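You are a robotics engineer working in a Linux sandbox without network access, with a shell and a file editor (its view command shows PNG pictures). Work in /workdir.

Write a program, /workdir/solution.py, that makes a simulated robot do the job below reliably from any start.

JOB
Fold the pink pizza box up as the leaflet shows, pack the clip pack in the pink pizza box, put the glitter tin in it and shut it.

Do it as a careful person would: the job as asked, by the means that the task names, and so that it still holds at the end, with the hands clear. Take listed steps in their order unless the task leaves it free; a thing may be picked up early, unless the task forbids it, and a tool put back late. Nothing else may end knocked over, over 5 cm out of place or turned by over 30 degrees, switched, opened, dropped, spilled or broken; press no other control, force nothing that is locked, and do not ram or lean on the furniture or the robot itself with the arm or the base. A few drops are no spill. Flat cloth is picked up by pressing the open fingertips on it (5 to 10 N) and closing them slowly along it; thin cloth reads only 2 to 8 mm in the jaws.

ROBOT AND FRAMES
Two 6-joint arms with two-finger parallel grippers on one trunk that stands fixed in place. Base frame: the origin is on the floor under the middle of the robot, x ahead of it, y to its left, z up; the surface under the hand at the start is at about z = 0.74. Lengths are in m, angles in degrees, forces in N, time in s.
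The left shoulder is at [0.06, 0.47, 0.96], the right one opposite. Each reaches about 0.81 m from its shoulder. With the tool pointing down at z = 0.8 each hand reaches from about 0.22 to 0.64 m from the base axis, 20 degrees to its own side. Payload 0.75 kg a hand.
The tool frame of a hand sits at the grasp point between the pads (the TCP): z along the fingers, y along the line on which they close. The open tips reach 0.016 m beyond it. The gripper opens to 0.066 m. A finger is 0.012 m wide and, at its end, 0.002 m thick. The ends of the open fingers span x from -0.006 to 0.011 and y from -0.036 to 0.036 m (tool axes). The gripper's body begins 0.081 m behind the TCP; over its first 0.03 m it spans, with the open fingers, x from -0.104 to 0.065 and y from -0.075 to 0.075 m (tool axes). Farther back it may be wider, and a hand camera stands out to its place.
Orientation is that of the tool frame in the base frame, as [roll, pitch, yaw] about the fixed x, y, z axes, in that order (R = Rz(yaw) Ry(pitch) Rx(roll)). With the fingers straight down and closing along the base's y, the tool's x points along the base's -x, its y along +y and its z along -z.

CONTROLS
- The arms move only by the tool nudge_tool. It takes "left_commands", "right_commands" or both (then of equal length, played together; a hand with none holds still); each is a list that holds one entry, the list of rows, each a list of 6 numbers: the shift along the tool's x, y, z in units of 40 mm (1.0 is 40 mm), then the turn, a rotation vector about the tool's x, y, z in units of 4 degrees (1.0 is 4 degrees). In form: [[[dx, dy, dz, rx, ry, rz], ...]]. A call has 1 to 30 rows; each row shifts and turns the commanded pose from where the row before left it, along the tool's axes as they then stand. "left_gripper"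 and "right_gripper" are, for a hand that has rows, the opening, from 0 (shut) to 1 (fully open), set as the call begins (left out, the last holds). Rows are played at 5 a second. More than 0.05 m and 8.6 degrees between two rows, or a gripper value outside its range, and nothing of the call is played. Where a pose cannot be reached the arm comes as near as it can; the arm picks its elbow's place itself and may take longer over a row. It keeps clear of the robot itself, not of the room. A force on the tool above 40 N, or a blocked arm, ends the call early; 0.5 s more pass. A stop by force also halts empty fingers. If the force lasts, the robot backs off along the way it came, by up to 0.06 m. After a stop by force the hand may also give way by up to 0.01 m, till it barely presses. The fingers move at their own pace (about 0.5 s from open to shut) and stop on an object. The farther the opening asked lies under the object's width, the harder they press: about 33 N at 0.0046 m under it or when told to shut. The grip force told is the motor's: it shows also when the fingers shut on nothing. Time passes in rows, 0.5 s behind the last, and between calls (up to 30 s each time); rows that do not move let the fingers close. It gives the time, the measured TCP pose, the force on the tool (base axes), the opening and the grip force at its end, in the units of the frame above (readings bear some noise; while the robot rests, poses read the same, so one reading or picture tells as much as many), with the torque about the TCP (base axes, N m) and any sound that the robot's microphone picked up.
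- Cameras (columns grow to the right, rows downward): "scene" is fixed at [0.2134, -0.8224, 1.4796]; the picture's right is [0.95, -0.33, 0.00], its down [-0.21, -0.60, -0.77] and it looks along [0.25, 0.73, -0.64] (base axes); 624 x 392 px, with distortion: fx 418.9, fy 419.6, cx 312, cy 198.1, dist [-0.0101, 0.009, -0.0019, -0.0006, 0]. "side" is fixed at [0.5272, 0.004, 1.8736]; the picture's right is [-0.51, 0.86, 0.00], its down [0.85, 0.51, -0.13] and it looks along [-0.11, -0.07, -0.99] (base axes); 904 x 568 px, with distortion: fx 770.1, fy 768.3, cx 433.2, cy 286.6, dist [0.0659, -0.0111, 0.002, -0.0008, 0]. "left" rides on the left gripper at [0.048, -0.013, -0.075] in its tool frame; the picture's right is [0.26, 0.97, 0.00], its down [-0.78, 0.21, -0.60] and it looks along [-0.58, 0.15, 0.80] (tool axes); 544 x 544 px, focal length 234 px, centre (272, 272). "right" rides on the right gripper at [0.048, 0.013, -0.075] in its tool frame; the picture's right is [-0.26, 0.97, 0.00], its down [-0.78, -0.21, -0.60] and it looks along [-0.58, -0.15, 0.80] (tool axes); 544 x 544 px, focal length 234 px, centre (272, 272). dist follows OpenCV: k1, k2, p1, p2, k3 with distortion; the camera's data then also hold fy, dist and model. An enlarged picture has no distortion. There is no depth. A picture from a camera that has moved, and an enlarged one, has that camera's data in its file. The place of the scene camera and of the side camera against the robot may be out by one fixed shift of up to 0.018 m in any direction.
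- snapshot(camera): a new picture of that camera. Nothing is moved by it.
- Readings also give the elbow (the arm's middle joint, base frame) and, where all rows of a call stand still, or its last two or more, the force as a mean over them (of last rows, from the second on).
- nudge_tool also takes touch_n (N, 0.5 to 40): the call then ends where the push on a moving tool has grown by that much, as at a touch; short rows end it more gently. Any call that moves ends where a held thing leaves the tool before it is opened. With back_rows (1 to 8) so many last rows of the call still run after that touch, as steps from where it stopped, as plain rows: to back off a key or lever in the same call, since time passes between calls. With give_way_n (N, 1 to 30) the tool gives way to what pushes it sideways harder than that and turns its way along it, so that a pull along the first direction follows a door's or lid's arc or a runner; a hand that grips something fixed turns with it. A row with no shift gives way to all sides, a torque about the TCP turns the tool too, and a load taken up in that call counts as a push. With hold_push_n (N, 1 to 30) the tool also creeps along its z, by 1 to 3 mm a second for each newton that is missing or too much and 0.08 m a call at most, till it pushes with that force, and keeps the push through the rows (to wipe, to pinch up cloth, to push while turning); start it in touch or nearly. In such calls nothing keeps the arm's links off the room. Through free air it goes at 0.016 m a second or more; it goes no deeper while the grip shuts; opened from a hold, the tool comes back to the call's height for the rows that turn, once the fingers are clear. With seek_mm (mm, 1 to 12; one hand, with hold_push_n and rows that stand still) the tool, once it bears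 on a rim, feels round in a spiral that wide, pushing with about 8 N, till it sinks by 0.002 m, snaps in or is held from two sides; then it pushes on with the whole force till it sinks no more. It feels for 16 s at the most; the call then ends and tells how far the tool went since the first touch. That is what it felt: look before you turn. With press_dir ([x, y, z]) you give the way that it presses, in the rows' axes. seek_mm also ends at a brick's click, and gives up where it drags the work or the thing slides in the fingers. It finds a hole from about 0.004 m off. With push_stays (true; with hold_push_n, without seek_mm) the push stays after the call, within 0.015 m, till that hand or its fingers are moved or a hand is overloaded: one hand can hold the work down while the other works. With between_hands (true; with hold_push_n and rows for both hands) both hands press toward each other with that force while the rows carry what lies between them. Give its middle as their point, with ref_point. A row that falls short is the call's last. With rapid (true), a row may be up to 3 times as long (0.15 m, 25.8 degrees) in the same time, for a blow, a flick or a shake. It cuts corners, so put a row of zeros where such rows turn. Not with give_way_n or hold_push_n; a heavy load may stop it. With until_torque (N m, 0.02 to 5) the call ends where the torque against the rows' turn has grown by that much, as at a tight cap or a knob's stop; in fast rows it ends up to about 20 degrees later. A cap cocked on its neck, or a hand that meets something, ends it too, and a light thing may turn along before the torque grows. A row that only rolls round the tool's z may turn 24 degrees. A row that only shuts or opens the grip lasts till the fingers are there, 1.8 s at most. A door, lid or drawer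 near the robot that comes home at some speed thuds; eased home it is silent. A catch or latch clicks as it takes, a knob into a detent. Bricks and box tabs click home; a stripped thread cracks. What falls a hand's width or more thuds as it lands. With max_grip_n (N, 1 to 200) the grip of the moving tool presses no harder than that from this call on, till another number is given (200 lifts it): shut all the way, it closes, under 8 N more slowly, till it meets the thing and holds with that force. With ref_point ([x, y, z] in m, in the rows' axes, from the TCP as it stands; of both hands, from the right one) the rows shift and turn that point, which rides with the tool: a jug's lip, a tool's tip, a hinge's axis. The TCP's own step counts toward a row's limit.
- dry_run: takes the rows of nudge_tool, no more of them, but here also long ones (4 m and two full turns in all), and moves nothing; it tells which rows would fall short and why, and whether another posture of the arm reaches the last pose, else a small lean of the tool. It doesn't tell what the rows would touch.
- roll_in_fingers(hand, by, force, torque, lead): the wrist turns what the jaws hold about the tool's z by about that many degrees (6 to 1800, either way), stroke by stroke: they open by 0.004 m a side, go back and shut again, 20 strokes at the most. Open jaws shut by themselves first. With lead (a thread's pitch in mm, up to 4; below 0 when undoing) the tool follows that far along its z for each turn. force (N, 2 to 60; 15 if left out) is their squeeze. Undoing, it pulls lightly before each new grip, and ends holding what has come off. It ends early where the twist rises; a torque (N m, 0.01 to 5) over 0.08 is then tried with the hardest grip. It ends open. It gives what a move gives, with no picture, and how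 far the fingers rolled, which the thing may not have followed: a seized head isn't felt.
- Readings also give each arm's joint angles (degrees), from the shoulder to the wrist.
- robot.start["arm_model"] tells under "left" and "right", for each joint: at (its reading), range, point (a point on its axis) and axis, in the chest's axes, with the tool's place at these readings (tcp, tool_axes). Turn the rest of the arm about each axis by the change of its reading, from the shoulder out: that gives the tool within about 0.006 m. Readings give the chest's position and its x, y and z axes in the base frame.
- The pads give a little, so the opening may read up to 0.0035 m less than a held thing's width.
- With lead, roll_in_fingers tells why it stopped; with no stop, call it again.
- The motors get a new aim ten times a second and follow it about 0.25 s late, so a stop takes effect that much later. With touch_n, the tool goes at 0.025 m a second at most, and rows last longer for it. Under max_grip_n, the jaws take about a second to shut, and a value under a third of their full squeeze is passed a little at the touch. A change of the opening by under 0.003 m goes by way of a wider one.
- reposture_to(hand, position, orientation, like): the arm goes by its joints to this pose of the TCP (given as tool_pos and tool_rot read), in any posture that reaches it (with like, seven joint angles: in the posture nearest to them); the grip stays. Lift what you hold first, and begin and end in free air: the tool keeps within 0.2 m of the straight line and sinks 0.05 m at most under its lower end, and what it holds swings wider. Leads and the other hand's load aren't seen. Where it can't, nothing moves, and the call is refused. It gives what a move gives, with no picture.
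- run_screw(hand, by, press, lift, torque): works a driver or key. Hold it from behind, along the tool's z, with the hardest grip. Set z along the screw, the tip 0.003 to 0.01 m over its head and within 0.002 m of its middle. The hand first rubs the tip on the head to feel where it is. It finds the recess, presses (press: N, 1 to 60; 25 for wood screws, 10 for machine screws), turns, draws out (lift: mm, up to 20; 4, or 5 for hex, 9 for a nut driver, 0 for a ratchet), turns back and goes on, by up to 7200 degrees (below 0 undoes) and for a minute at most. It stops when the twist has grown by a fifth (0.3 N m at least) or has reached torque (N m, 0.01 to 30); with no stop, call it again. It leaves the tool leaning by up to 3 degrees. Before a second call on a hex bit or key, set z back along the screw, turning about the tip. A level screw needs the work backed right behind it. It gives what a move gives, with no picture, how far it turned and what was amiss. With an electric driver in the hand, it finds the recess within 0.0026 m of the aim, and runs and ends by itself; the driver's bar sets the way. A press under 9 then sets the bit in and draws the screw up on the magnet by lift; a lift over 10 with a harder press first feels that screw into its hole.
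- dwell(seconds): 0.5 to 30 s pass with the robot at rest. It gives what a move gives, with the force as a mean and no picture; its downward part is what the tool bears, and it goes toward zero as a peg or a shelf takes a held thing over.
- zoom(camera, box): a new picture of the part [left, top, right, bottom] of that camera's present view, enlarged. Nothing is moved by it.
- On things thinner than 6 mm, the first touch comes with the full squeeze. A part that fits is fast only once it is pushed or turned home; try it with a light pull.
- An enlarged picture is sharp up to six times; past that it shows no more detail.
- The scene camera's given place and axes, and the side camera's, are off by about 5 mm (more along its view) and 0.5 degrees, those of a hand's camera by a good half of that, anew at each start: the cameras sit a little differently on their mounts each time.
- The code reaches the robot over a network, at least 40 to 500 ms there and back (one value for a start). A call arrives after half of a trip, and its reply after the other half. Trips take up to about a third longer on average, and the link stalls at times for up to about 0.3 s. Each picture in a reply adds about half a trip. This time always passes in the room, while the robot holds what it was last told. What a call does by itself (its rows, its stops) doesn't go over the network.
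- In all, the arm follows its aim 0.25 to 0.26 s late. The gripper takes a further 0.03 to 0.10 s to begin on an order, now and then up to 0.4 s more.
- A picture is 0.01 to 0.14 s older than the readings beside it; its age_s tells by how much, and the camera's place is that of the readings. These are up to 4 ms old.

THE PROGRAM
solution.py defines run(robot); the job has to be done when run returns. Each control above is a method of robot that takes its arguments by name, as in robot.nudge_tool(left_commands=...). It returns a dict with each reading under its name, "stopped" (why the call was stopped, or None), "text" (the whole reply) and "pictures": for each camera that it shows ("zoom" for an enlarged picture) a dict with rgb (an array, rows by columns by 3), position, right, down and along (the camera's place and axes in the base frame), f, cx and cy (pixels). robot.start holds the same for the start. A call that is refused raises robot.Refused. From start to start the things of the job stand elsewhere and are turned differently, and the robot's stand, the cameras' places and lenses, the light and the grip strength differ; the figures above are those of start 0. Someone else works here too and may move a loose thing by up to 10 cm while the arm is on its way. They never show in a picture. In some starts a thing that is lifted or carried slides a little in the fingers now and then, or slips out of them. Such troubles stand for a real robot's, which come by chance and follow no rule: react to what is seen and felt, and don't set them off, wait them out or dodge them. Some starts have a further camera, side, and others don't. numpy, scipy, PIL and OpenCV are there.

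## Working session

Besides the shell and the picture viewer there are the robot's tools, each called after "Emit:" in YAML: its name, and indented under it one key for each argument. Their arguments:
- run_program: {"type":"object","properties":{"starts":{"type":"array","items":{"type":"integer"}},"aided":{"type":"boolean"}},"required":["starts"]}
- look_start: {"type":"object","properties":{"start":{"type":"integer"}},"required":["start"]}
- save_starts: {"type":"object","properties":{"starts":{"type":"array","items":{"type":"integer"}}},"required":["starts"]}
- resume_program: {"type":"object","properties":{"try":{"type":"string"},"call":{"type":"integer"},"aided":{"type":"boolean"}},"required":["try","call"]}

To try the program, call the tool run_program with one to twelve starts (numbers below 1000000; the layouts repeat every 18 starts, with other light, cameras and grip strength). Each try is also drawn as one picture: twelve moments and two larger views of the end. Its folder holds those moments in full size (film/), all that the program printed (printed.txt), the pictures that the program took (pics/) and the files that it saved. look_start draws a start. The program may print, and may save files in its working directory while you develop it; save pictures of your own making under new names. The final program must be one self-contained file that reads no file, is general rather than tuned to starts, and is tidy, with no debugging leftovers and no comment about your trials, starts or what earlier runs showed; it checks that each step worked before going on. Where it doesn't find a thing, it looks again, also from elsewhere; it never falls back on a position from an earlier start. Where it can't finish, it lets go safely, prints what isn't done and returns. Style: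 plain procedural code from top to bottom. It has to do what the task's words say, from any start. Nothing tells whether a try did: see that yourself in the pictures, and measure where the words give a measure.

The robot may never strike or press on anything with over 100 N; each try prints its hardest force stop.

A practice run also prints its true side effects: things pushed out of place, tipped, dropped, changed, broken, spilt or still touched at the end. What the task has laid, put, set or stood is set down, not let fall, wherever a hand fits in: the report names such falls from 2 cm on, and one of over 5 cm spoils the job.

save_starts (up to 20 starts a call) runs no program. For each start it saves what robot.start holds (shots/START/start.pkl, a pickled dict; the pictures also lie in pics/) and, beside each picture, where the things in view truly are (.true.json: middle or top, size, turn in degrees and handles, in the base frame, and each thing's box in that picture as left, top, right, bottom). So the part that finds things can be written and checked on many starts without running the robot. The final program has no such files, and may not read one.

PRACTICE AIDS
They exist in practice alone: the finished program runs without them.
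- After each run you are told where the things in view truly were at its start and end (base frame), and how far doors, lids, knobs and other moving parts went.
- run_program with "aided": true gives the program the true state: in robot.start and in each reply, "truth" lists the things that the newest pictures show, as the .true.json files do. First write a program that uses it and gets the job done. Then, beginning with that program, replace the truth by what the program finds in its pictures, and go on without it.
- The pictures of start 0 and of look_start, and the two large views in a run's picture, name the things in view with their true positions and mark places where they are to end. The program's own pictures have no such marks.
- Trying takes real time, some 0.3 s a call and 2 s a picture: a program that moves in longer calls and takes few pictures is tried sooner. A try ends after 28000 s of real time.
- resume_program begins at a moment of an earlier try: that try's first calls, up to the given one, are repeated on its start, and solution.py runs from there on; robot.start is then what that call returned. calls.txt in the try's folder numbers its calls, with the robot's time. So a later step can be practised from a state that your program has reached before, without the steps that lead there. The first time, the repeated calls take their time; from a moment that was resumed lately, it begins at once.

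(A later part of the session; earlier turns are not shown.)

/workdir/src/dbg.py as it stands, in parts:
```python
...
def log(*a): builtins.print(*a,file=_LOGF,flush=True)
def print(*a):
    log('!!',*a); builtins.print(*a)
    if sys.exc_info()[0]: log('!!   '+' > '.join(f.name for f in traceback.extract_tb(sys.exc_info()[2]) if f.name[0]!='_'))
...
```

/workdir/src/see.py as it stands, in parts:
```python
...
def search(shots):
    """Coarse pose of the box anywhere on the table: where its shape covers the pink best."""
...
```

View /workdir/runs/038_start16/film.png

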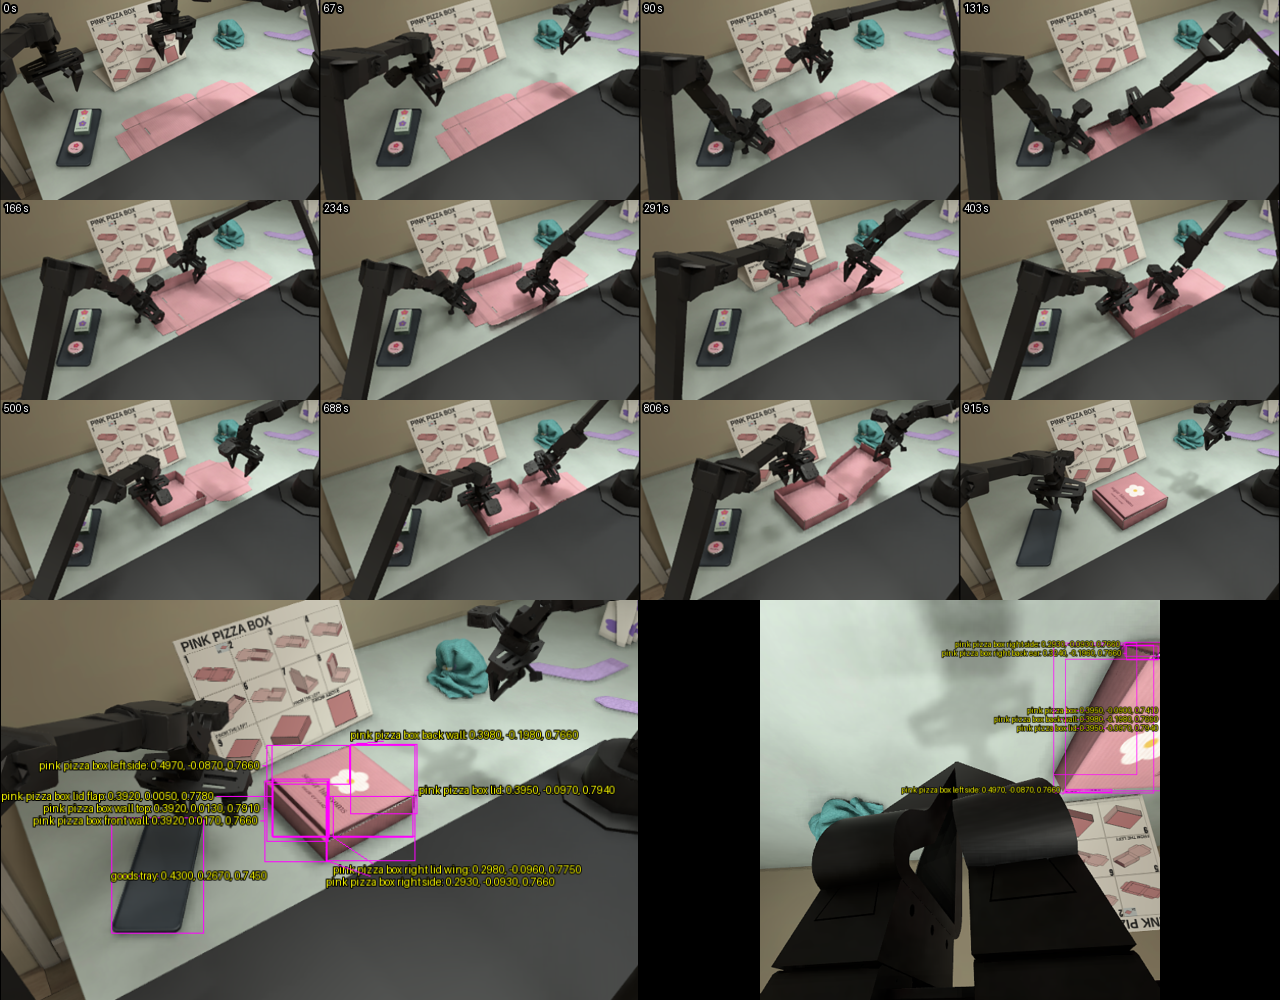

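```bash
cd /workdir && for d in runs/038_start{2,3,4,5,9,11,12,14,16,17} runs/036_start{0,1,13}; do echo "== $d $(sed -n '1,/CP wings_and_flap/p' $d/log.txt | grep -v SEEN | grep -oE ' (nw|fw|flap|top|inner|nbe|fbe)=-?[0-9]+( |$)' | awk -F= '{a[$1]=$2} END{for(k in a) printf "%s=%s",k,a[k]}' | tr -s ' ') maxflap $(sed -n '1,/CP wings_and_flap/p' $d/log.txt | grep -v SEEN | grep -oE ' flap=-?[0-9]+' | cut -d= -f2 | sort -n | tail -1) $(grep SEEN $d/log.txt | tail -1 | grep -oE 'back.*flap')"; grep -E "^shut_lid" $d/log.txt | tail -5 | sed -E 's/shut_lid n[0-9]+ t[0-9]+ //; s/ w[0-9.]+//' | tr '\n' '|' | cut -c1-520; echo; done
```

```text
== runs/038_start2  fw=95 fbe=85 flap=79 nbe=89 top=67 inner=99 nw=94  maxflap 148 back=90 lid=89(91) flap
l 0,95,67 e0,4,-5 F-2,4,0 flap=113 B392,-83,2|r 4,41,76 e4,-1,4 F-4,-6,12 flap=120 lid=80 B396,-82,1|l -1,140,77 e-1,0,-3 F2,-2,-2 flap=94 lid=84 B396,-83,1|r -0,47,50 e-0,-6,-6 F-4,-6,13 flap=89 lid=91 B397,-78,1|r -2,54,72 e-2,1,-3 F-1,0,-2  B397,-78,1|

== runs/038_start3  fw=91 fbe=84 flap=79 nbe=89 top=76 inner=98 nw=93  maxflap 148 back=90 lid=90(91) flap
l -0,96,66 e-0,5,-6 F-3,4,-1 flap=109 B394,-84,2|r 5,41,76 e5,-1,4 F-3,-5,10 flap=117 lid=80 B398,-86,1|l 0,140,78 e0,-0,-2 F2,-3,-1 flap=94 lid=83 B397,-86,2|r 2,46,49 e2,-8,-7 F-4,-6,13 far=89 flap=89 lid=91 near=89 B398,-82,2|r -0,52,73 e-0,-2,-2 F1,-0,-2  B398,-82,2|

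== runs/038_start4  fw=92 fbe=86 flap=80 nbe=89 top=70 inner=99 nw=95  maxflap 152 back=91 lid=91(91)~8 flap
l 1,97,66 e1,6,-6 F-2,5,-0 flap=111 B391,-88,2|r 3,40,75 e3,-2,3 F-5,-7,11 flap=117 lid=81 B395,-90,1|l 0,141,77 e0,1,-3 F2,-3,-2 flap=94 lid=84 B395,-91,1|r 2,47,49 e2,-7,-7 F-4,-7,15 far=89 flap=89 lid=91 B396,-85,1|r -1,54,70 e-1,0,-5 F-0,-0,-2  B396,-85,1|

== runs/038_start5  fw=99 fbe=88 flap=81 nbe=87 top=82 inner=99 nw=92  maxflap 152 back=91 lid=90(91) flap
l -1,95,65 e-1,4,-7 F-3,4,-1 flap=108 B387,-85,2|r 4,41,74 e4,-1,2 F-2,-4,10 flap=117 lid=80 B390,-84,1|l 2,141,78 e2,1,-2 F3,-3,-1 flap=95 lid=82 B390,-85,1|r -1,47,47 e-1,-7,-9 F-3,-5,11 flap=89 lid=91 B391,-81,1|r 0,54,73 e0,1,-2 F1,1,-1  B391,-81,1|

== runs/038_start9  fw=99 fbe=86 flap=77 nbe=87 top=68 inner=100 nw=91  maxflap 146 back=90 lid=91(91) flap
l 1,97,65 e1,6,-7 F-3,4,-2 flap=106 B391,-90,2|r 3,40,75 e3,-2,3 F-4,-6,10 flap=117 lid=80 B395,-90,1|l -1,141,78 e-1,1,-2 F2,-3,-2 flap=94 lid=83 B395,-91,1|r -0,46,49 e-0,-8,-8 F-4,-6,13 flap=89 lid=91 B396,-87,1|r -1,53,73 e-1,-0,-2 F0,0,-1  B397,-87,1|

== runs/038_start11  fw=89 fbe=87 flap=79 nbe=88 top=70 inner=99 nw=91  maxflap 148 back=90 lid=90(91) flap
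l 2,96,65 e2,5,-7 F-2,4,0 flap=106 B396,-92,6|r 2,38,69 e2,-4,-3 F-1,-2,3 back=87 flap=91 lid=86 B399,-100,5|l -1,140,77 e-1,0,-3 F2,-4,-2  B399,-100,5|r -1,46,48 e-1,-7,-9 F-4,-6,12 back=91 flap=89 lid=91 B399,-97,5|r -1,52,71 e-1,-2,-4 F1,-0,-1  B399,-97,5|

== runs/038_start12  fw=94 fbe=88 flap=80 nbe=90 top=70 inner=99 nw=96  maxflap 150 back=90 lid=90(92) flap
l 3,94,70 e3,3,-2 F-3,4,1 flap=114 B392,-85,3|r 5,41,77 e5,-1,5 F-3,-6,11 flap=118 lid=81 B396,-87,2|l 0,138,78 e0,-2,-2 F3,-3,-2 flap=94 lid=83 B395,-87,3|r 0,48,50 e0,-5,-7 F-4,-6,14 flap=89 lid=91 B397,-82,3|r -1,53,71 e-1,-1,-4 F-0,-0,-2  B397,-82,3|

== runs/038_start14  fw=100 fbe=88 flap=78 nbe=86 top=70 inner=100 nw=91  maxflap 146 back=90 lid=90(91) flap
l 1,96,65 e1,5,-7 F-2,4,-2 flap=106 B386,-88,2|r 3,40,69 e3,-2,-2 F1,-2,2 back=87 flap=90 lid=86 B388,-97,2|l -2,140,78 e-2,-0,-2 F3,-2,-2  B388,-97,2|r -1,47,47 e-1,-7,-9 F-4,-6,12 back=91 far=90 flap=89 lid=91 B388,-95,2|r -1,53,73 e-1,-0,-2 F0,-0,-2  B389,-95,2|

== runs/038_start16  fw=98 fbe=85 flap=80 nbe=88 top=69 inner=97 nw=91  maxflap 151 back=87(87) lid=91(91) flap
l 2,96,69 e2,5,-3 F-2,4,-0 flap=110 B393,-86,2|r 1,39,69 e1,-3,-2 F-2,-3,2 back=87 flap=90 lid=87 nbe=89 B394,-93,2|l 1,142,77 e1,2,-3 F3,-2,-2  B394,-93,2|r -0,46,49 e-0,-7,-8 F-4,-6,13 back=91 far=90 flap=89 lid=91 nbe=91 B395,-90,2|r 0,51,73 e0,-2,-2 F1,0,-2 back=87 nbe=89 B395,-90,2|

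== runs/038_start17  fw=96 fbe=89 flap=79 nbe=88 top=80 inner=100 nw=94  maxflap 149 back=90 lid=90(91) flap
l 2,96,67 e2,5,-5 F-2,3,0 flap=111 B395,-91,3|r 1,40,68 e1,-3,-4 F-2,-2,2 back=88 flap=91 lid=87 B397,-99,2|l 0,140,78 e0,0,-2 F3,-3,-2  B397,-99,2|r -1,48,49 e-1,-6,-8 F-4,-5,12 back=90 flap=89 lid=91 B398,-96,2|r 0,54,74 e0,0,-1 F0,1,-2  B398,-96,2|

== runs/036_start0  fw=84 fbe=88 flap=82 nbe=89 top=68 inner=98 nw=82  maxflap 148 back=90 lid=90(91) flap
l 2,94,69 e2,3,-3 F-3,3,-0 flap=113 B391,-88,2|r 4,40,76 e4,-2,4 F-3,-4,10 flap=117 lid=81 B395,-89,2|l -1,140,78 e-1,0,-2 F3,-2,-2 flap=94 lid=83 B395,-90,2|r 3,46,50 e3,-8,-6 F-3,-7,15 far=89 flap=89 lid=91 near=89 nw=88 B396,-84,2|r -2,54,72 e-2,0,-3 F0,-0,-2  B396,-84,2|

== runs/036_start1  fw=98 fbe=87 flap=80 nbe=88 top=82 inner=98 nw=95  maxflap 146 back=88 lid=91(91) flap
l 1,96,65 e1,5,-7 F-3,4,-0 flap=107 B390,-90,2|r 2,39,70 e2,-3,-2 F-1,-2,1 back=87 flap=90 lid=87 B391,-98,2|l -0,140,77 e-0,0,-3 F3,-2,-2  B391,-98,2|r -1,46,48 e-1,-7,-8 F-4,-6,12 back=91 flap=89 lid=91 B392,-96,2|r -0,53,73 e-0,-0,-2 F1,1,-2 back=88 B392,-96,2|

== runs/036_start13  fw=84 fbe=87 flap=79 nbe=88 top=82 inner=100 nw=95  maxflap 148 back=91 lid=90(91) flap
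l 3,95,70 e3,4,-2 F-2,4,1 flap=115 B383,-88,1|r 5,40,75 e5,-2,3 F-3,-6,10 flap=117 lid=81 B386,-90,0|l 1,140,78 e1,-0,-2 F3,-2,-2 fw=88 flap=94 lid=84 B386,-91,0|r 1,47,49 e1,-6,-7 F-4,-7,14 flap=89 lid=91 B387,-86,0|r -1,54,73 e-1,0,-2 F-1,1,-1  B387,-86,0|
```

```bash
cd /workdir && sed -n '/CP back_wall/,/CP clip_pack/p' runs/038_start11/log.txt | cut -c1-170 | grep -v "^rise"; echo; sed -n '/CP side_walls/,/CP front_ears/p' runs/038_start14/log.txt | cut -c1-150 | grep -v "^rise\|^release" | tail -32; grep -h GOOD runs/038*/log.txt | wc -l
```

```text
CP back_wall 480 t710
open_jaws n483 t714 l -58,155,208 e-1,1,-7 F2,-2,0 w65.9 back=23 B399,-98,1
SEEN n484 l 197/198 P394,-95,2 d-5,3  0.4s
GOOD n486 clip pack (array([374., 264.]), 42) (array([384., 260., 754.]), 41.0, 0)
GOOD n488 clip pack (array([373., 263.]), 42) (array([384., 260., 754.]), 41.0, 0)
stow n489 t728 l -10,360,12 e-1,1,1 F1,-1,0 w65.9  B399,-98,1 c2,355,14,0 g-101,284,14,0
stow n490 t730 l -11,360,11 e-1,1,-0 F-0,0,4 w48.1  B399,-98,1 c1,356,14,0 g-101,284,14,0
stow n491 t731 l -10,362,87 e-1,3,2 F1,0,-2 w48.1  B399,-98,1 c1,358,89,0 g-101,284,14,0
stow n492 t735 l -42,15,82 e-0,-0,-3 F1,-1,1 w48.1  B399,-98,1 c-35,11,84,0 g-101,284,14,0
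CUT n493 row 7 (left hand): the held thing left the tool; the commanded pose is now
stow n493 t738 l -42,5,25 e0,0,0 F0,0,1 w2.2  B407,-105,1 c-28,4,13,0 g-101,284,14,0
!! Setback at packing the clip pack: the left hand has no hold on the clip pack.
!!   run > clip_pack > stow > check_hold
release n494 t739 l -37,7,26 e5,2,0 F2,-1,2 w66.0  B402,-104,2 c-49,7,13,0 g-101,284,14,0
release n495 t740 l -43,18,54 e-1,1,-4 F3,-6,-2 w66.1  B402,-104,2 c-50,7,13,0 g-101,284,14,0
SEEN n502 l 195/204 P396,-100,3 d-5,3  0.4s
GOOD n504 clip pack (array([340., -85.]), 94) (array([344., -90., 753.]), 94.0, 0)
GOOD n506 clip pack (array([338., -88.]), 94) (array([344., -90., 753.]), 94.0, 0)
stow n507 t764 l -55,16,10 e3,0,-1 F0,-1,2 w66.0  B394,-100,5 c-56,16,13,0 g-99,291,14,0
stow n508 t766 l -57,17,7 e1,1,-4 F-1,2,2 w48.2  B394,-100,5 c-50,15,13,0 g-99,291,14,0
stow n509 t768 l -59,17,80 e-0,1,-5 F1,-0,-3 w48.2  B394,-100,5 c-52,14,86,0 g-99,291,14,0
stow n510 t769 l -43,15,81 e-1,0,-4 F-3,5,0 w48.2  B394,-100,5 c-36,13,87,0 g-99,291,14,0
stow n511 t771 l -43,16,7 e-1,1,-1 F-0,1,5 w48.2  B394,-100,5 c-35,14,13,0 g-99,291,14,0
release n512 t772 l -43,16,5 e-1,1,-3 F-1,2,2 w65.9  B394,-100,5 c-35,14,13,0 g-99,291,14,0
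release n513 t773 l -43,24,40 e-1,-1,-2 F2,-6,-2 w65.9  B394,-100,5 c-35,14,13,0 g-99,291,14,0
GOOD n515 clip pack (array([355.1, -86. ]), 94) (array([361., -89., 753.]), 94.0, 0)
CP clip_pack 515 t774

fold_ear n168 t259 l -62,111,88 e-0,1,-2 F2,-4,-2 w0.0 nfe=89 B402,-192,-4
open_jaws n171 t263 l -56,183,169 e-2,0,-9 F2,-2,-1 w65.6  B402,-192,-4
SEEN n172 l 216/236 P406,-190,-4 d4,2 nfe=90(89) nbe=-1(-19) 1.2s
SEEN n173 l 212/228 P406,-190,-4 d4,1 ffe=-3(-3) nbe=-1(-19) 1.2s
hold_wall n178 t272 r 100,-35,31 e-1,-0,-1 F-2,-0,1 w50.2  B402,-192,-4
hold_wall n179 t274 r 102,-34,31 e1,1,-1 F-3,-1,2 w2.0 far=89 B404,-191,-4
hold_wall n180 t275 r 35,-43,31 e2,-0,-1 F3,1,-1 w1.9  B335,-202,0
hold_wall n181 t276 r 102,-36,31 e1,-1,-1 F5,2,6 w1.9 far=91 B333,-202,0
SEEN n183 l 161/211 P337,-200,-0 d4,2 far=81(91) ffe=2(-3) nbe=-1(-19) 2.9s
TIGHT left fold_ear 79 room 50 ease 0.40
fold_ear n185 t285 l 140,125,33 e-2,2,-2 F-3,3,1 w0.0  B333,-202,0
fold_ear n186 t288 l 125,86,20 e34,28,-7 F-6,19,5 w0.0 ffe=65 B343,-217,-3
fold_ear n187 t290 l 83,99,89 e-1,-0,-1 F3,-4,-1 w0.0 ffe=39 B330,-209,2
open_jaws n190 t294 l -40,193,170 e1,2,-8 F2,-2,-0 w65.5  B330,-209,2
UNSEEN n191 l 157/208 P334,-207,1 d4,2 far=81(91) ffe=96(39)~8 nbe=-1(-19) 2.9s
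SEEN n193 l 193/262 P334,-206,2 d4,2 far=81(91) ffe=45(39) nbe=-1(-19) 3.1s
!! Setback at the front ears: the far front ear does not stay in.
!!   run > front_ears > require
SEEN n201 l 207/227 P334,-207,1 d4,2 ffe=45(38) nfe=89(88) nbe=-1(-19) 1.1s
SEEN n202 l 211/224 P333,-207,1 d4,2 ffe=39(38) nbe=-1(-19) 0.9s
hold_wall n204 t317 r 101,-35,31 e-0,0,-1 F-2,-0,0 w49.7  B330,-209,2
hold_wall n205 t319 r 102,-35,31 e0,0,-1 F-3,-1,2 w2.0 far=90 B331,-209,2
hold_wall n206 t320 r 102,-35,30 e0,0,-2 F-2,-1,16 w2.0  B331,-209,2
UNSEEN n207 l 169/217 P335,-207,2 d4,2 far=81(90) ffe=108(38)~8 nbe=-1(-19) 2.4s
SEEN n209 l 228/251 P335,-207,2 d4,2 ffe=40(38) nbe=-1(-19) 3.0s
TIGHT left fold_ear 79 room 50 ease 0.39
fold_ear n211 t333 l 112,130,33 e-2,0,-1 F-2,2,2 w0.0  B331,-209,2
fold_ear n212 t336 l 90,60,24 e4,3,-3 F-6,8,2 w0.0 ffe=172 B331,-209,2
fold_ear n213 t337 l 74,86,87 e-0,-1,-3 F2,-4,-1 w0.0 ffe=90 B331,-209,2
open_jaws n216 t342 l -37,194,169 e-1,1,-9 F2,-3,-1 w65.9  B331,-209,2
SEEN n217 l 207/217 P335,-207,2 d4,2 ffe=89(88) nbe=-1(-19) 1.1s
CP front_ears 217 t342
75
```

```bash
cd /workdir && cat > tools/ws.py <<'EOF'
# strokes per flap: kind, rest before -> last width, max angle, rest after, box yaw
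import sys,re,glob
for d in sorted(glob.glob('runs/'+sys.argv[1])):
    out={}; cur=[]
    for l in open(d+'/log.txt'):
        if re.match(r'(first_stroke|stroke|ease_off|CUT)',l): cur.append(l)
        elif l.startswith(('SEEN','UNSEEN')) and cur:
            m=re.search(r' (near|far|nw|fw|flap)=(-?\d+)\((-?\d+)\)',l)
            st=[c for c in cur if 'stroke' in c.split()[0] and ' r ' in c]
            if m and st:
                k=m.group(1); a=[int(x) for c in cur for x in re.findall(' '+k+r'=(-?\d+)',c)]
                out.setdefault(k,[]).append('%s%s%s>%s'%('P' if st[0][0]=='f' else 'w'+re.search(r' w(\d+)',st[-1]).group(1)+':','!' if any('force' in c for c in cur if c.startswith('CUT')) else '',max(a or [0]),m.group(3)))
                y=re.search(r'B-?\d+,-?\d+,(-?\d+)',st[-1]); out[k+'y']=y and y.group(1)
            cur=[]
    for k in sys.argv[2:] or ('far','near','nw','fw','flap'):
        if k in out: print(d[5:].replace('_start','/'),k,' '.join(out[k]),'yaw',out[k+'y'])
EOF
python3 tools/ws.py '038*' nw fw | sort -k2,2 -s; python3 tools/ws.py '038*' far near flap | sort -k2,2 -s
```

```text
038/11 fw P!1>0 P0>0 P2>2 P!0>2 P0>2 P44>19 w36:65>31 w4:142>74 w5:171>89 yaw -4
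038/12 fw P!17>17 w36:61>31 w2:126>69 w6:170>94 yaw -9
038/14 fw P4>4 P47>20 w36:62>33 w7:153>80 w5:172>71 w4:172>78 w0:172>100 yaw -2
038/16 fw P!2>1 P12>12 w36:43>23 w8:134>71 w4:172>69 w0:172>98 yaw -7
038/17 fw P15>15 w38:23>23 w30:75>38 w9:154>83 w5:172>96 yaw -5
038/2 fw P48>20 w37:60>33 w8:152>80 w5:172>95 yaw -6
038/3 fw P48>20 w37:72>34 w5:145>78 w5:170>90 yaw -5
038/4 fw P48>20 w33:31>31 w4:127>69 w5:172>92 yaw -4
038/5 fw P48>20 w37:69>32 w8:149>79 w5:172>98 yaw -4
038/6 fw P!6>6 w44:14>14 w38:0>15 w40:16>16 w39:52>27 w31:74>40 w2:132>71 w5:172>73 w4:172>77 w0:172>95 yaw -9
038/9 fw P15>15 w41:35>34 w7:148>78 w5:172>72 w3:172>99 yaw -6
038/11 nw P43>16 w40:74>35 w6:148>80 w8:165>91 yaw 0
038/12 nw P43>18 w40:76>36 w6:148>82 w5:!171>96 yaw 1
038/14 nw P43>16 w39:68>34 w8:151>81 w5:!172>91 yaw 0
038/16 nw P!0>0 P2>1 P42>17 w36:64>32 w3:!146>78 w7:167>91 yaw 2
038/17 nw P42>16 w38:68>34 w6:149>81 w6:!170>94 yaw 1
038/2 nw P41>16 w39:69>34 w7:148>82 w6:!169>94 yaw 1
038/3 nw P43>17 w40:70>35 w7:!148>82 w6:!170>93 yaw 1
038/4 nw P43>17 w40:72>34 w6:149>80 w4:172>94 yaw 0
038/5 nw P42>16 w39:69>33 w5:143>76 w5:171>92 yaw 1
038/6 nw P42>17 w39:70>36 w7:150>81 w6:168>95 yaw 1
038/9 nw P41>16 w41:72>34 w7:147>78 w6:!170>91 yaw 0
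038/10 far P41>16 w46:64>31 w2:134>71 w10:146>83 yaw 12
038/11 far P45>18 w39:62>30 w36:95>48 w4:139>75 w13:145>82 yaw -1
038/12 far P40>16 w45:61>30 w38:79>40 w11:122>67 w12:145>83 yaw -33
038/14 far P42>16 w47:29>29 w37:94>47 w5:138>75 w18:144>82 yaw -10
038/16 far P41>16 w44:61>28 w39:71>37 w4:124>69 w6:148>85 yaw -1
038/17 far P41>16 w45:!21>18 w43:63>30 w1:130>68 w10:144>81 w16:147>85 yaw -6
038/2 far P41>16 w46:65>30 w3:135>71 w7:147>85 yaw -6
038/3 far P42>16 w46:65>29 w42:82>42 w3:137>72 w14:146>83 yaw -2
038/4 far P42>17 w49:28>28 w40:85>41 w4:137>74 w17:144>82 yaw 18
038/5 far P42>17 w47:67>32 w2:133>71 w6:146>83 yaw 3
038/6 far P41>16 w50:55>27 w39:67>35 w4:135>72 w5:147>85 yaw 19
038/9 far P42>16 w45:57>29 w35:93>43 w3:138>74 w14:145>82 w19:149>86 yaw -24
038/11 flap P42>17 w38:67>33 w6:148>79 yaw 0
038/12 flap P44>19 w37:70>36 w8:150>80 yaw 4
038/14 flap P42>16 w40:70>34 w6:146>78 yaw 0
038/16 flap P43>18 w40:73>35 w8:151>80 yaw 0
038/17 flap P44>18 w39:72>34 w8:149>79 yaw 0
038/2 flap P42>18 w39:78>39 w7:148>79 yaw 1
038/3 flap P43>17 w37:68>33 w7:148>79 yaw 1
038/4 flap P42>17 w40:74>35 w8:152>80 yaw 0
038/5 flap P43>17 w40:74>38 w8:152>81 yaw 1
038/6 flap P44>18 w39:75>37 w9:154>83 yaw 2
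038/9 flap P42>16 w39:72>35 w7:146>77 yaw -1
038/10 near P40>15 w43:59>28 w36:89>45 w6:136>75 w20:!145>82 yaw -1
038/11 near P40>15 w43:58>27 w37:!88>44 w4:136>72 w16:150>85 yaw -3
038/12 near P!4>4 P49>22 w44:72>37 w7:!137>75 w12:161>91 yaw -2
038/14 near P40>14 w43:59>27 w38:84>44 w6:136>74 w6:!153>86 yaw -1
038/16 near P40>15 w43:60>28 w35:89>45 w5:136>73 w5:!149>86 yaw -2
038/17 near P40>16 w43:62>30 w35:90>45 w6:138>74 w19:!144>81 w21:!148>85 yaw 0
038/2 near P40>16 w43:61>29 w39:86>46 w10:138>76 w6:!154>88 yaw -3
038/3 near P40>16 w43:60>30 w1:131>69 w16:147>83 yaw 1
038/4 near P39>16 w43:60>29 w37:85>42 w7:138>76 w6:!154>88 yaw -1
038/5 near P40>16 w44:61>29 w40:63>40 w6:136>75 w5:!151>88 yaw 0
038/6 near P40>16 w43:61>29 w35:90>42 w2:125>67 w16:146>81 w12:161>91 yaw 0
038/9 near P39>14 w45:60>29 w38:80>39 w4:138>73 w5:!149>84 yaw -3
```

```bash
cd /workdir && grep -E "^ *49[1-5]\b" runs/038_start11/calls.txt | cut -c1-700; ls runs/038_start11/film; grep CAL runs/038*/log.txt | cut -c1-140; for d in runs/038*; do echo $d $(grep -E "^SEEN" $d/log.txt | awk '{split(substr($6,2),a,","); n[$3]++; x[$3]+=a[1]; y[$3]+=a[2]} END{for(k in n) printf "%s %.1f,%.1f  ",k,x[k]/n[k],y[k]/n[k]}') $(grep GOOD $d/log.txt | python3 -c "
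import sys,re
for l in sys.stdin:
    v=[float(x) for x in re.findall(r'-?\d+\.?\d*',l.split(' ',2)[2])]
    print('(%.0f,%.0f)'%(v[0]-v[3],v[1]-v[4]) if len(v)>6 else 'none',end=' ')"); done
```

```text
491 731.2 s nudge_tool
492 734.8 s nudge_tool
493 737.6 s nudge_tool
494 738.8 s nudge_tool
495 739.8 s nudge_tool
00_0s.png
01_63s.png
02_84s.png
03_120s.png
04_168s.png
05_208s.png
06_291s.png
07_360s.png
08_496s.png
09_682s.png
10_764s.png
11_849s.png
runs/038_start10/log.txt:CAL 6 [344.8 -57.5  14.4] (array([344., -58., 741.]), 14.0) 13s
runs/038_start10/log.txt:CAL 6 [344.8 -57.6  14.4] (array([344., -58., 741.]), 14.0) 19s
runs/038_start11/log.txt:CAL 4 [ 304.1 -145.3    2.1] (array([ 309., -148.,  741.]), 1.0) 15s
runs/038_start11/log.txt:CAL 4 [ 304.2 -145.5    2.1] (array([ 309., -148.,  741.]), 1.0) 12s
runs/038_start12/log.txt:CAL 5 [ 386.3 -130.2  -29.1] (array([ 384., -129.,  741.]), -29.0) 13s
runs/038_start12/log.txt:CAL 5 [ 386.1 -130.2  -29.2] (array([ 384., -129.,  741.]), -29.0) 14s
runs/038_start14/log.txt:CAL 5 [347.1 -96.4  -8.1] (array([344., -98., 741.]), -8.0) 15s
runs/038_start14/log.txt:CAL 5 [347.3 -96.7  -8.1] (array([344., -98., 741.]), -8.0) 14s
runs/038_start16/log.txt:CAL 6 [261.  -36.1  -1.2] (array([259., -37., 741.]), -1.0) 15s
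runs/038_start16/log.txt:CAL 6 [261.2 -36.3  -1.2] (array([259., -37., 741.]), -1.0) 17s
runs/038_start17/log.txt:CAL 5 [390.2 -75.5  -0.1] (array([391., -77., 741.]), -1.0) 14s
runs/038_start17/log.txt:CAL 5 [390.4 -75.3  -0.1] (array([391., -77., 741.]), -1.0) 14s
runs/038_start2/log.txt:CAL 6 [366.4 -99.6  -2.9] (array([368., -97., 741.]), -3.0) 14s
runs/038_start2/log.txt:CAL 6 [366.4 -99.7  -2.9] (array([368., -97., 741.]), -3.0) 14s
runs/038_start3/log.txt:CAL 4 [ 465.4 -135.8   -3.1] (array([ 468., -133.,  741.]), -3.0) 17s
runs/038_start3/log.txt:CAL 4 [ 465.3 -135.8   -3.1] (array([ 468., -133.,  741.]), -3.0) 14s
runs/038_start4/log.txt:CAL 5 [ 380.  -161.5   20.3] (array([ 376., -162.,  741.]), 20.0) 20s
runs/038_start4/log.txt:CAL 5 [ 379.9 -161.5   20.4] (array([ 376., -162.,  741.]), 20.0) 17s
runs/038_start5/log.txt:CAL 6 [ 361.2 -105.3    5.2] (array([ 357., -105.,  741.]), 5.0) 17s
runs/038_start5/log.txt:CAL 6 [ 361.  -105.6    5.1] (array([ 357., -105.,  741.]), 5.0) 17s
runs/038_start6/log.txt:CAL 6 [308.3 -73.6  23.6] (array([311., -76., 741.]), 23.0) 16s
runs/038_start6/log.txt:CAL 6 [308.4 -73.8  23.6] (array([311., -76., 741.]), 23.0) 18s
runs/038_start9/log.txt:CAL 4 [ 346.3 -153.8  -18. ] (array([ 342., -159.,  741.]), -19.0) 15s
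runs/038_start9/log.txt:CAL 4 [ 346.2 -153.5  -17.9] (array([ 342., -159.,  741.]), -19.0) 17s
runs/038_start10 l 1.6,0.2 r 1.1,0.1
runs/038_start11 l -4.2,2.8 r -4.6,4.0 (-10,4) (-11,3) (-4,5) (-6,2) (-6,3) (-10,2) (-10,1) (-8,4)
runs/038_start12 l 1.4,-0.8 r 2.9,-0.6 (3,0) (1,-1) (0,1) (2,-1) (2,-1) (-0,-0)
runs/038_start14 l 4.1,1.4 r 3.5,1.3 (3,0) (4,1) (4,2) (3,1) (3,1) (3,2)
runs/038_start16 l 2.1,-0.1 r 2.7,0.9 (3,1) (3,1) (2,1) (1,2) (2,1) (2,1)
runs/038_start17 l 0.9,0.7 r 0.0,1.8 (-4,2) (-3,2) (0,0) (-3,3) (-4,1) (-0,2)
runs/038_start2 l -1.6,-3.3 r -1.4,-2.4 (-1,-3) (0,-3) (-1,-3) (-1,-2) (0,-2) (-1,-2)
runs/038_start3 l -4.1,-3.0 r -2.8,-2.3 (-3,-2) (-4,-3) (-4,-2) none none (-5,-3) (-5,-2) (-6,-2)
runs/038_start4 l 5.0,0.1 r 3.7,1.3 (1,2) (2,2) (4,1) none (2,-0) (2,-0) (4,2)
runs/038_start5 l 3.8,-1.7 r 4.3,-1.1 (5,-1) (6,-1) (4,-0) (5,-1) (5,-1) (4,-0)
runs/038_start6 l -1.6,1.9 r -2.2,2.3 none none none (-5,1) (-4,1) none (-3,1) (-4,2) (-4,3) (-2,4)
runs/038_start9 l 3.7,4.4 r 4.4,5.4 (-2,9) (-1,8) (3,5) (-4,7) (-3,7) (1,7)
```

```bash
cd /workdir && cat > tools/fp.py <<'EOF'
import sys,re,glob
for d in sorted(glob.glob('runs/'+sys.argv[1])):
    cur=[]; bear=None
    for l in open(d+'/log.txt'):
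        if l.startswith('bear') and ' r ' in l: bear=l
        if re.match(r'(first_stroke|CUT)',l): cur.append(l)
        elif l.startswith(('SEEN','UNSEEN')) and cur:
            m=re.search(r' (near|far|nw|fw|flap)=(-?\d+)\((-?\d+)\)',l)
            if m and m.group(1) in sys.argv[2:] and any(c[0]=='f' for c in cur):
                f=lambda c:'CUT'+c.split()[3]+('F' if 'force' in c else '') if c[0]=='C' else ' '.join(c.split()[4:8])+' '+' '.join(re.findall(r' B(\S+)',c))
                print(d[5:].replace('_start','/'),m.group(1),f(bear),'|',' | '.join(f(c) for c in cur if ' l ' not in c),'=>',m.group(3))
            cur=[]
EOF
python3 tools/fp.py '038*' fw; python3 tools/fp.py '038_start1*' far nw
```

```text
038/11 fw 114,-231,2 e-2,-1,-2 F-0,0,22 w62.5 366,-110,-2 | 109,-231,1 e-4,-1,-2 F10,1,21 w53.6 365,-110,-2 | CUT6F | 97,-230,13 e-1,-0,-0 F-0,-1,3 w36.7 365,-109,-2 => 0
038/11 fw 114,-231,1 e-3,-1,-3 F-3,-1,20 w62.7 363,-108,-2 | 112,-231,1 e-1,-1,-3 F11,1,20 w50.2 362,-107,-3 | 100,-230,13 e-8,-0,-5 F0,-2,23 w36.6 362,-107,-3 => 0
038/11 fw 114,-229,1 e-2,1,-2 F-3,-0,18 w62.4 361,-107,-3 | 114,-229,1 e2,1,-2 F16,1,16 w50.2 361,-107,-3 | 101,-230,13 e-6,0,-5 F4,-2,24 w39.6 359,-107,-3 => 2
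038/11 fw 113,-232,2 e-3,-2,-2 F-3,-2,22 w63.1 358,-107,-4 | 109,-232,2 e-4,-2,-2 F10,-0,18 w55.6 358,-107,-4 | CUT6F | 97,-232,14 e-1,-0,-1 F-1,-0,1 w38.6 359,-107,-4 => 2
038/11 fw 115,-233,1 e-2,-3,-2 F-3,-2,24 w63.2 359,-108,-4 | 111,-233,1 e-2,-3,-2 F11,1,16 w53.0 359,-108,-4 | 98,-233,13 e-10,-3,-5 F-3,-4,24 w37.1 359,-108,-4 => 2
038/11 fw 113,-230,1 e-3,0,-3 F-1,-0,19 w63.1 359,-108,-4 | 110,-231,1 e-2,-1,-3 F11,-0,18 w50.9 359,-109,-4 | 104,-231,15 e-4,-1,-3 F8,-2,15 w43.4 358,-108,-5 => 19
038/12 fw 114,-232,3 e-2,-2,-0 F-2,-0,22 w63.4 352,-101,-2 | 110,-232,3 e-3,-2,-0 F10,0,26 w52.7 352,-101,-2 | CUT6F | 108,-231,20 e-1,0,-1 F1,-0,1 w50.1 352,-101,-3 => 17
038/14 fw 113,-232,0 e-4,-2,-3 F-0,-0,21 w63.0 352,-108,-1 | 110,-232,0 e-3,-2,-3 F11,1,20 w52.0 352,-107,-2 | 99,-230,12 e-9,0,-6 F1,-3,24 w37.9 352,-107,-2 => 4
038/14 fw 113,-231,-0 e-3,-1,-4 F-3,-1,16 w63.1 351,-107,-2 | 113,-231,-0 e0,-1,-4 F13,1,24 w50.0 351,-107,-2 | 106,-229,15 e-2,1,-3 F8,-1,28 w46.1 350,-106,-2 => 20
038/16 fw 115,-231,2 e-1,-1,-1 F-1,-2,22 w63.1 350,-103,-3 | 111,-231,2 e-2,-1,-1 F10,1,23 w53.9 350,-103,-3 | CUT6F | 103,-230,14 e1,-1,0 F-1,0,1 w40.6 351,-104,-3 => 1
038/16 fw 114,-231,1 e-2,-1,-2 F0,1,23 w63.4 351,-105,-4 | 112,-232,1 e-1,-2,-2 F12,-0,16 w49.5 350,-105,-4 | 102,-232,14 e-6,-2,-4 F5,-2,14 w38.4 350,-105,-4 => 12
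038/17 fw 115,-231,2 e-2,-1,-1 F-0,-1,21 w63.0 355,-103,-2 | 111,-231,2 e-2,-1,-2 F11,0,24 w52.5 355,-103,-2 | 100,-230,14 e-8,-0,-4 F0,-2,24 w38.0 355,-103,-2 => 15
038/2 fw 116,-230,3 e-1,-0,-1 F-0,-1,23 w63.3 358,-101,-2 | 110,-230,2 e-3,-0,-1 F12,1,20 w53.4 358,-101,-2 | 103,-230,18 e-4,0,-0 F-3,-3,34 w48.9 357,-101,-2 => 20
038/3 fw 115,-228,2 e-1,2,-1 F0,0,20 w63.0 365,-99,-1 | 110,-228,1 e-3,2,-2 F12,2,23 w53.4 364,-99,-1 | 103,-228,17 e-4,2,-1 F0,-1,32 w49.1 364,-99,-1 => 20
038/4 fw 115,-231,2 e-2,-1,-1 F-0,1,21 w62.8 358,-104,-1 | 110,-231,2 e-3,-1,-1 F12,1,23 w52.6 358,-104,-1 | 103,-230,17 e-4,-0,-1 F0,-3,33 w48.4 357,-104,-1 => 20
038/5 fw 112,-232,0 e-4,-2,-3 F-1,-0,19 w63.3 356,-101,-1 | 110,-232,-0 e-3,-2,-3 F12,1,24 w53.0 356,-101,-1 | 102,-230,15 e-6,-0,-3 F6,-1,31 w48.8 356,-101,-1 => 20
038/6 fw 115,-229,5 e-2,1,1 F-1,-1,25 w63.2 365,-100,-1 | 111,-229,4 e-2,1,1 F10,1,20 w53.6 365,-100,-1 | CUT6F | 102,-229,17 e2,-0,1 F1,-0,1 w39.5 366,-100,-1 => 6
038/9 fw 114,-230,0 e-2,-0,-3 F-1,-0,20 w63.1 349,-108,-3 | 110,-231,0 e-3,-1,-3 F11,1,24 w54.7 349,-108,-3 | 101,-229,14 e-7,1,-4 F-0,-2,24 w40.7 349,-108,-3 => 15
038/10 far 121,-60,1 e-1,-0,-2 F3,1,22 w65.9 344,-59,14 | 122,-61,1 e1,-1,-2 F17,3,25 w56.4 345,-59,14 | 116,-61,17 e0,-1,-2 F10,1,29 w53.4 344,-59,14 => 16
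038/11 far 118,-61,0 e-4,-1,-3 F-4,-2,22 w65.9 309,-151,1 | 120,-61,0 e-1,-1,-2 F12,-0,24 w61.2 310,-151,1 | 113,-61,18 e-3,-1,-2 F6,-1,31 w57.1 310,-151,1 => 18
038/11 nw -116,-233,2 e-0,-3,-1 F-1,-3,16 w62.9 412,-105,-3 | -114,-233,2 e-1,-3,-1 F-11,-3,22 w49.0 412,-105,-3 | -107,-233,15 e0,-3,-2 F-13,-4,30 w46.1 413,-104,-3 => 16
038/12 far 122,-61,2 e-1,-1,-0 F1,-1,20 w65.8 384,-129,-29 | 123,-62,2 e2,-2,-1 F12,0,32 w55.2 384,-129,-29 | 118,-62,18 e2,-2,-2 F9,-1,28 w52.1 384,-129,-29 => 16
038/12 nw -116,-232,3 e0,-2,-0 F-1,-2,22 w62.4 404,-102,-2 | -113,-232,3 e-1,-2,-0 F-13,-4,23 w49.4 404,-101,-2 | -106,-231,17 e2,-1,-1 F-12,-3,24 w46.4 405,-101,-2 => 18
038/14 far 120,-61,-1 e-3,-1,-4 F-3,-4,19 w65.9 345,-100,-8 | 122,-62,-1 e1,-2,-4 F11,1,28 w59.4 345,-100,-8 | 115,-61,16 e-0,-1,-3 F11,2,30 w54.2 345,-100,-8 => 16
038/14 nw -119,-232,1 e-2,-2,-2 F-2,-1,16 w62.7 406,-101,-2 | -114,-232,1 e-2,-2,-2 F-9,-0,20 w48.2 406,-101,-2 | -107,-233,14 e1,-3,-3 F-11,-4,20 w45.1 407,-100,-2 => 16
038/16 far 122,-62,1 e-1,-2,-2 F-3,-3,20 w66.2 260,-39,-1 | 124,-62,1 e3,-2,-2 F11,1,30 w56.8 260,-39,-1 | 118,-62,18 e3,-2,-2 F11,1,27 w53.4 260,-39,-1 => 16
038/16 nw -118,-233,2 e-2,-3,-1 F-0,1,11 w63.2 408,-103,-2 | CUT5F | -114,-232,2 e1,1,1 F0,0,0 w52.2 408,-102,-1 | -105,-233,13 e3,-3,-5 F-9,-0,20 w36.0 408,-102,-1 => 0
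038/16 nw -117,-230,2 e-1,-0,-1 F-3,0,23 w62.4 409,-100,0 | -110,-230,2 e3,-0,-1 F-7,-0,11 w50.8 410,-100,0 | -99,-231,14 e9,-1,-4 F-4,0,10 w38.2 411,-99,0 => 1
038/16 nw -120,-234,2 e-4,-4,-1 F-4,-2,22 w62.6 411,-99,0 | -113,-232,2 e-1,-2,-1 F-11,-4,22 w47.4 412,-98,0 | -106,-232,15 e2,-2,-2 F-12,-4,20 w44.1 413,-98,1 => 17
038/17 far 121,-61,1 e-2,-1,-2 F-6,-3,21 w66.2 391,-78,-1 | 123,-61,1 e1,-1,-2 F17,5,26 w55.8 391,-78,-1 | 115,-61,17 e-0,-1,-2 F13,2,30 w52.9 390,-77,-1 => 16
038/17 nw -118,-231,1 e-2,-1,-1 F-2,-1,17 w63.1 409,-103,-2 | -114,-231,1 e-1,-1,-2 F-9,-2,21 w47.2 409,-103,-2 | -107,-232,15 e0,-2,-3 F-12,-2,23 w44.6 410,-103,-2 => 16
```

```bash
cd /workdir && grep GOOD runs/038_start{3,4,6}/log.txt | cut -c1-130; ls runs/038_start6/pics | tail -40 | tr '\n' ' '; cat tools/m.py | head -20
```

```text
runs/038_start3/log.txt:GOOD n434 clip pack (array([527., 215.]), 166) (array([530., 217., 754.]), 166.0, 0)
runs/038_start3/log.txt:GOOD n436 clip pack (array([526., 214.]), 166) (array([530., 217., 754.]), 166.0, 0)
runs/038_start3/log.txt:GOOD n445 clip pack (array([344.9, -81.8]), 90) (array([349., -80., 753.]), 90.0, 0)
runs/038_start3/log.txt:GOOD n450 glitter tin None (array([649., 178., 754.]), 152.0, 0)
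runs/038_start3/log.txt:GOOD n452 glitter tin None (array([649., 178., 754.]), 152.0, 0)
runs/038_start3/log.txt:GOOD n454 glitter tin (array([644.2, 174.6]), 132) (array([649., 178., 754.]), 152.0, 0)
runs/038_start3/log.txt:GOOD n456 glitter tin (array([644.2, 175.6]), 144) (array([649., 178., 754.]), 152.0, 0)
runs/038_start3/log.txt:GOOD n465 glitter tin (array([431.5, -61.3]), 132) (array([437., -59., 753.]), 138.0, 0)
runs/038_start4/log.txt:GOOD n430 clip pack (array([385., 264.]), 88) (array([384., 262., 754.]), 88.0, 0)
runs/038_start4/log.txt:GOOD n432 clip pack (array([386., 264.]), 88) (array([384., 262., 754.]), 88.0, 0)
runs/038_start4/log.txt:GOOD n441 clip pack (array([350.3, -83.3]), 91) (array([346., -84., 753.]), 91.0, 0)
runs/038_start4/log.txt:GOOD n446 glitter tin None (array([372., 138., 754.]), 74.0, 0)
runs/038_start4/log.txt:GOOD n448 glitter tin (array([374.4, 137.7]), 72) (array([372., 138., 754.]), 74.0, 0)
runs/038_start4/log.txt:GOOD n450 glitter tin (array([374.4, 137.7]), 78) (array([372., 138., 754.]), 74.0, 0)
runs/038_start4/log.txt:GOOD n459 glitter tin (array([432.4, -57.2]), 150) (array([428., -59., 753.]), 151.0, 0)
runs/038_start6/log.txt:GOOD n524 clip pack None (array([344., 340., 754.]), 148.0, 0)
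runs/038_start6/log.txt:GOOD n526 clip pack None (array([344., 340., 754.]), 148.0, 0)
runs/038_start6/log.txt:GOOD n528 clip pack None (array([344., 340., 754.]), 148.0, 0)
runs/038_start6/log.txt:GOOD n530 clip pack (array([339., 341.]), 149) (array([344., 340., 754.]), 148.0, 0)
runs/038_start6/log.txt:GOOD n532 clip pack (array([340., 341.]), 149) (array([344., 340., 754.]), 148.0, 0)
runs/038_start6/log.txt:GOOD n541 clip pack None (array([353., -83., 753.]), -89.0, 0)
runs/038_start6/log.txt:GOOD n543 clip pack (array([350., -82.]), 272) (array([353., -83., 753.]), -89.0, 0)
runs/038_start6/log.txt:GOOD n547 glitter tin (array([441., 268.]), 132) (array([445., 266., 754.]), 134.0, 0)
runs/038_start6/log.txt:GOOD n549 glitter tin (array([441., 269.]), 138) (array([445., 266., 754.]), 134.0, 0)
runs/038_start6/log.txt:GOOD n558 glitter tin (array([434.9, -59.2]), 228) (array([437., -63., 753.]), 211.0, 0)
546_right.json 546_right.png 551_right.json 551_right.png 563_right.json 563_right.png 571_left.json 571_left.png 573_left.json 573_left.png 576_left.json 576_left.png 578_left.json 578_left.png 580_left.json 580_left.png 582_left.json 582_left.png 591_left.json 591_left.png 593_left.json 593_left.png 595_left.json 595_left.png 597_left.json 597_left.png 600_left.json 600_left.png 609_left.json 609_left.png 612_left.json 612_left.png 634_left.json 634_left.png 654_left.json 654_left.png 674_left.json 674_left.png 686_left.json 686_left.png import sys,glob,cv2; sys.path.insert(0,'tools'); from mont import mont
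a=sys.argv[1:]; d=sorted(glob.glob('runs/*'))[-1]
if a[0].startswith('runs/'): d=a.pop(0)
cols=int(a.pop(0)); w=int(a.pop(0)); fs=[]
for k in a: fs+=sorted(glob.glob(f'{d}/pics/{k}*.png')) or sorted(glob.glob(f'{d}/{k}*.png'))
ims=[]
for f in fs:
    im=cv2.imread(f); cv2.putText(im,f.split('/')[-1][:-4],(5,22),0,.7,(0,255,255),2); ims.append(im)
cv2.imwrite('view/a.png',mont(ims,cols,w))
```

```bash
cd /workdir && ls runs/038_start6/snap*.pkl | wc -l; ls runs/038_start6/pics/*.png | wc -l; cat tools/tv.py | head -30 | cut -c1-220; python3 tools/m.py runs/038_start6 4 400 573_left 576_left 578_left 580_left 582_left 591_left 593_left 595_left
```

```text
87
91
"""tools/tv.py RUNDIR n [n...] : redo the look of these snaps with the present src and draw it -> view/a.png (env G=groups expr)"""
import pickle,glob,sys,os,time,json
W='/workdir/'
for f in ('arm','box','see','moves','job'): exec(open(W+'src/%s.py'%f).read())
SH={'right side':'near','left side':'far','right front ear':'near front ear','left front ear':'far front ear','right back ear':'near back ear','left back ear':'far back ear','front wall':'front','wall top':'top','inner w
ab=lambda k: k if ' ' not in k else ''.join(w[0] for w in k.split())
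_J={}
def load(d,n):
    kw,pics,truth,A,B=pickle.load(open('%s/snap%03d.pkl'%(d,n),'rb')); h=kw['camera']; p=pics[h]
    if 'rgb' not in p:
        if d not in _J: _J[d]=[(f,json.load(open(f))) for f in sorted(glob.glob(d+'/pics/*.json')) if not f.endswith('.true.json')]
        f=min((np.linalg.norm(np.array(j['position'])-p['position'])+np.linalg.norm(np.array(j['along'])-p['along'])+1e-7*abs(int(os.path.basename(f).split('_')[0])-n),f) for f,j in _J[d] if h in os.path.basename(f))[1]
        p['rgb']=cv2.imread(f[:-5]+'.png')[...,::-1].copy(); p['file']=f[:-5]+'.png'
    ARM.update(A); BOX['pose']=B['pose']; BOX['angles']={**dict.fromkeys(HINGES,0.),**B['angles']}
    truth=truth or []
    ta={SH[t['name'][15:]]:t['now'] for t in truth if 'now' in t and t['name'][15:] in SH}; b=[x for x in truth if x['name']=='pink pizza box']
    lf='%s/look%03d.pkl'%(d,n); groups,slack=pickle.load(open(lf,'rb')) if os.path.exists(lf) else ([],.005)
    if os.environ.get('G'): groups=eval(os.environ['G'])
    return develop(h,p),groups,slack,ta,(b[0] if b else None),truth
def draw(shot,seen,name):
    im=cv2.resize(shot['rgb'][...,::-1].copy(),None,fx=2,fy=2); pl,fl,px,n=outline_in(shot,seen['camera'],frames(seen['pose'],seen['angles']),list(PANELS)); o,f=find_edges(shot,px,n,3)
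    for p,a,b in zip(px,o,f): cv2.circle(im,tuple(np.round((p*2+.5)*16).astype(int).tolist()),32,(0,255,0) if b and abs(a)<1.5 else (255,0,0),-1,cv2.LINE_AA,4)
    cv2.putText(im,name,(5,30),0,1,(0,255,255),2); return im
def report(tag,shot,s,groups,ta,b):
    sd=dict(zip(HINGES,np.sqrt(np.diag(s['covariance']))[9:])); loose=[n for g in groups for n in g[0]]
    print(tag,shot['hand'][0],'%d/%d'%(s['matched'].sum(),s['expected'].sum()),b and ((s['pose'][:2]-b['centre'][:2])*1000).round(),' '.join('%s=%.0f(%.0f)~%.1f'%(ab(n),s['angles'][n],ta.get(n,-99),sd[n]) for n in HINGES
if __name__=='__main__':
    ims=[]; d=None
    for a in sys.argv[1:]:
        if not a.isdigit(): d=a; continue
```

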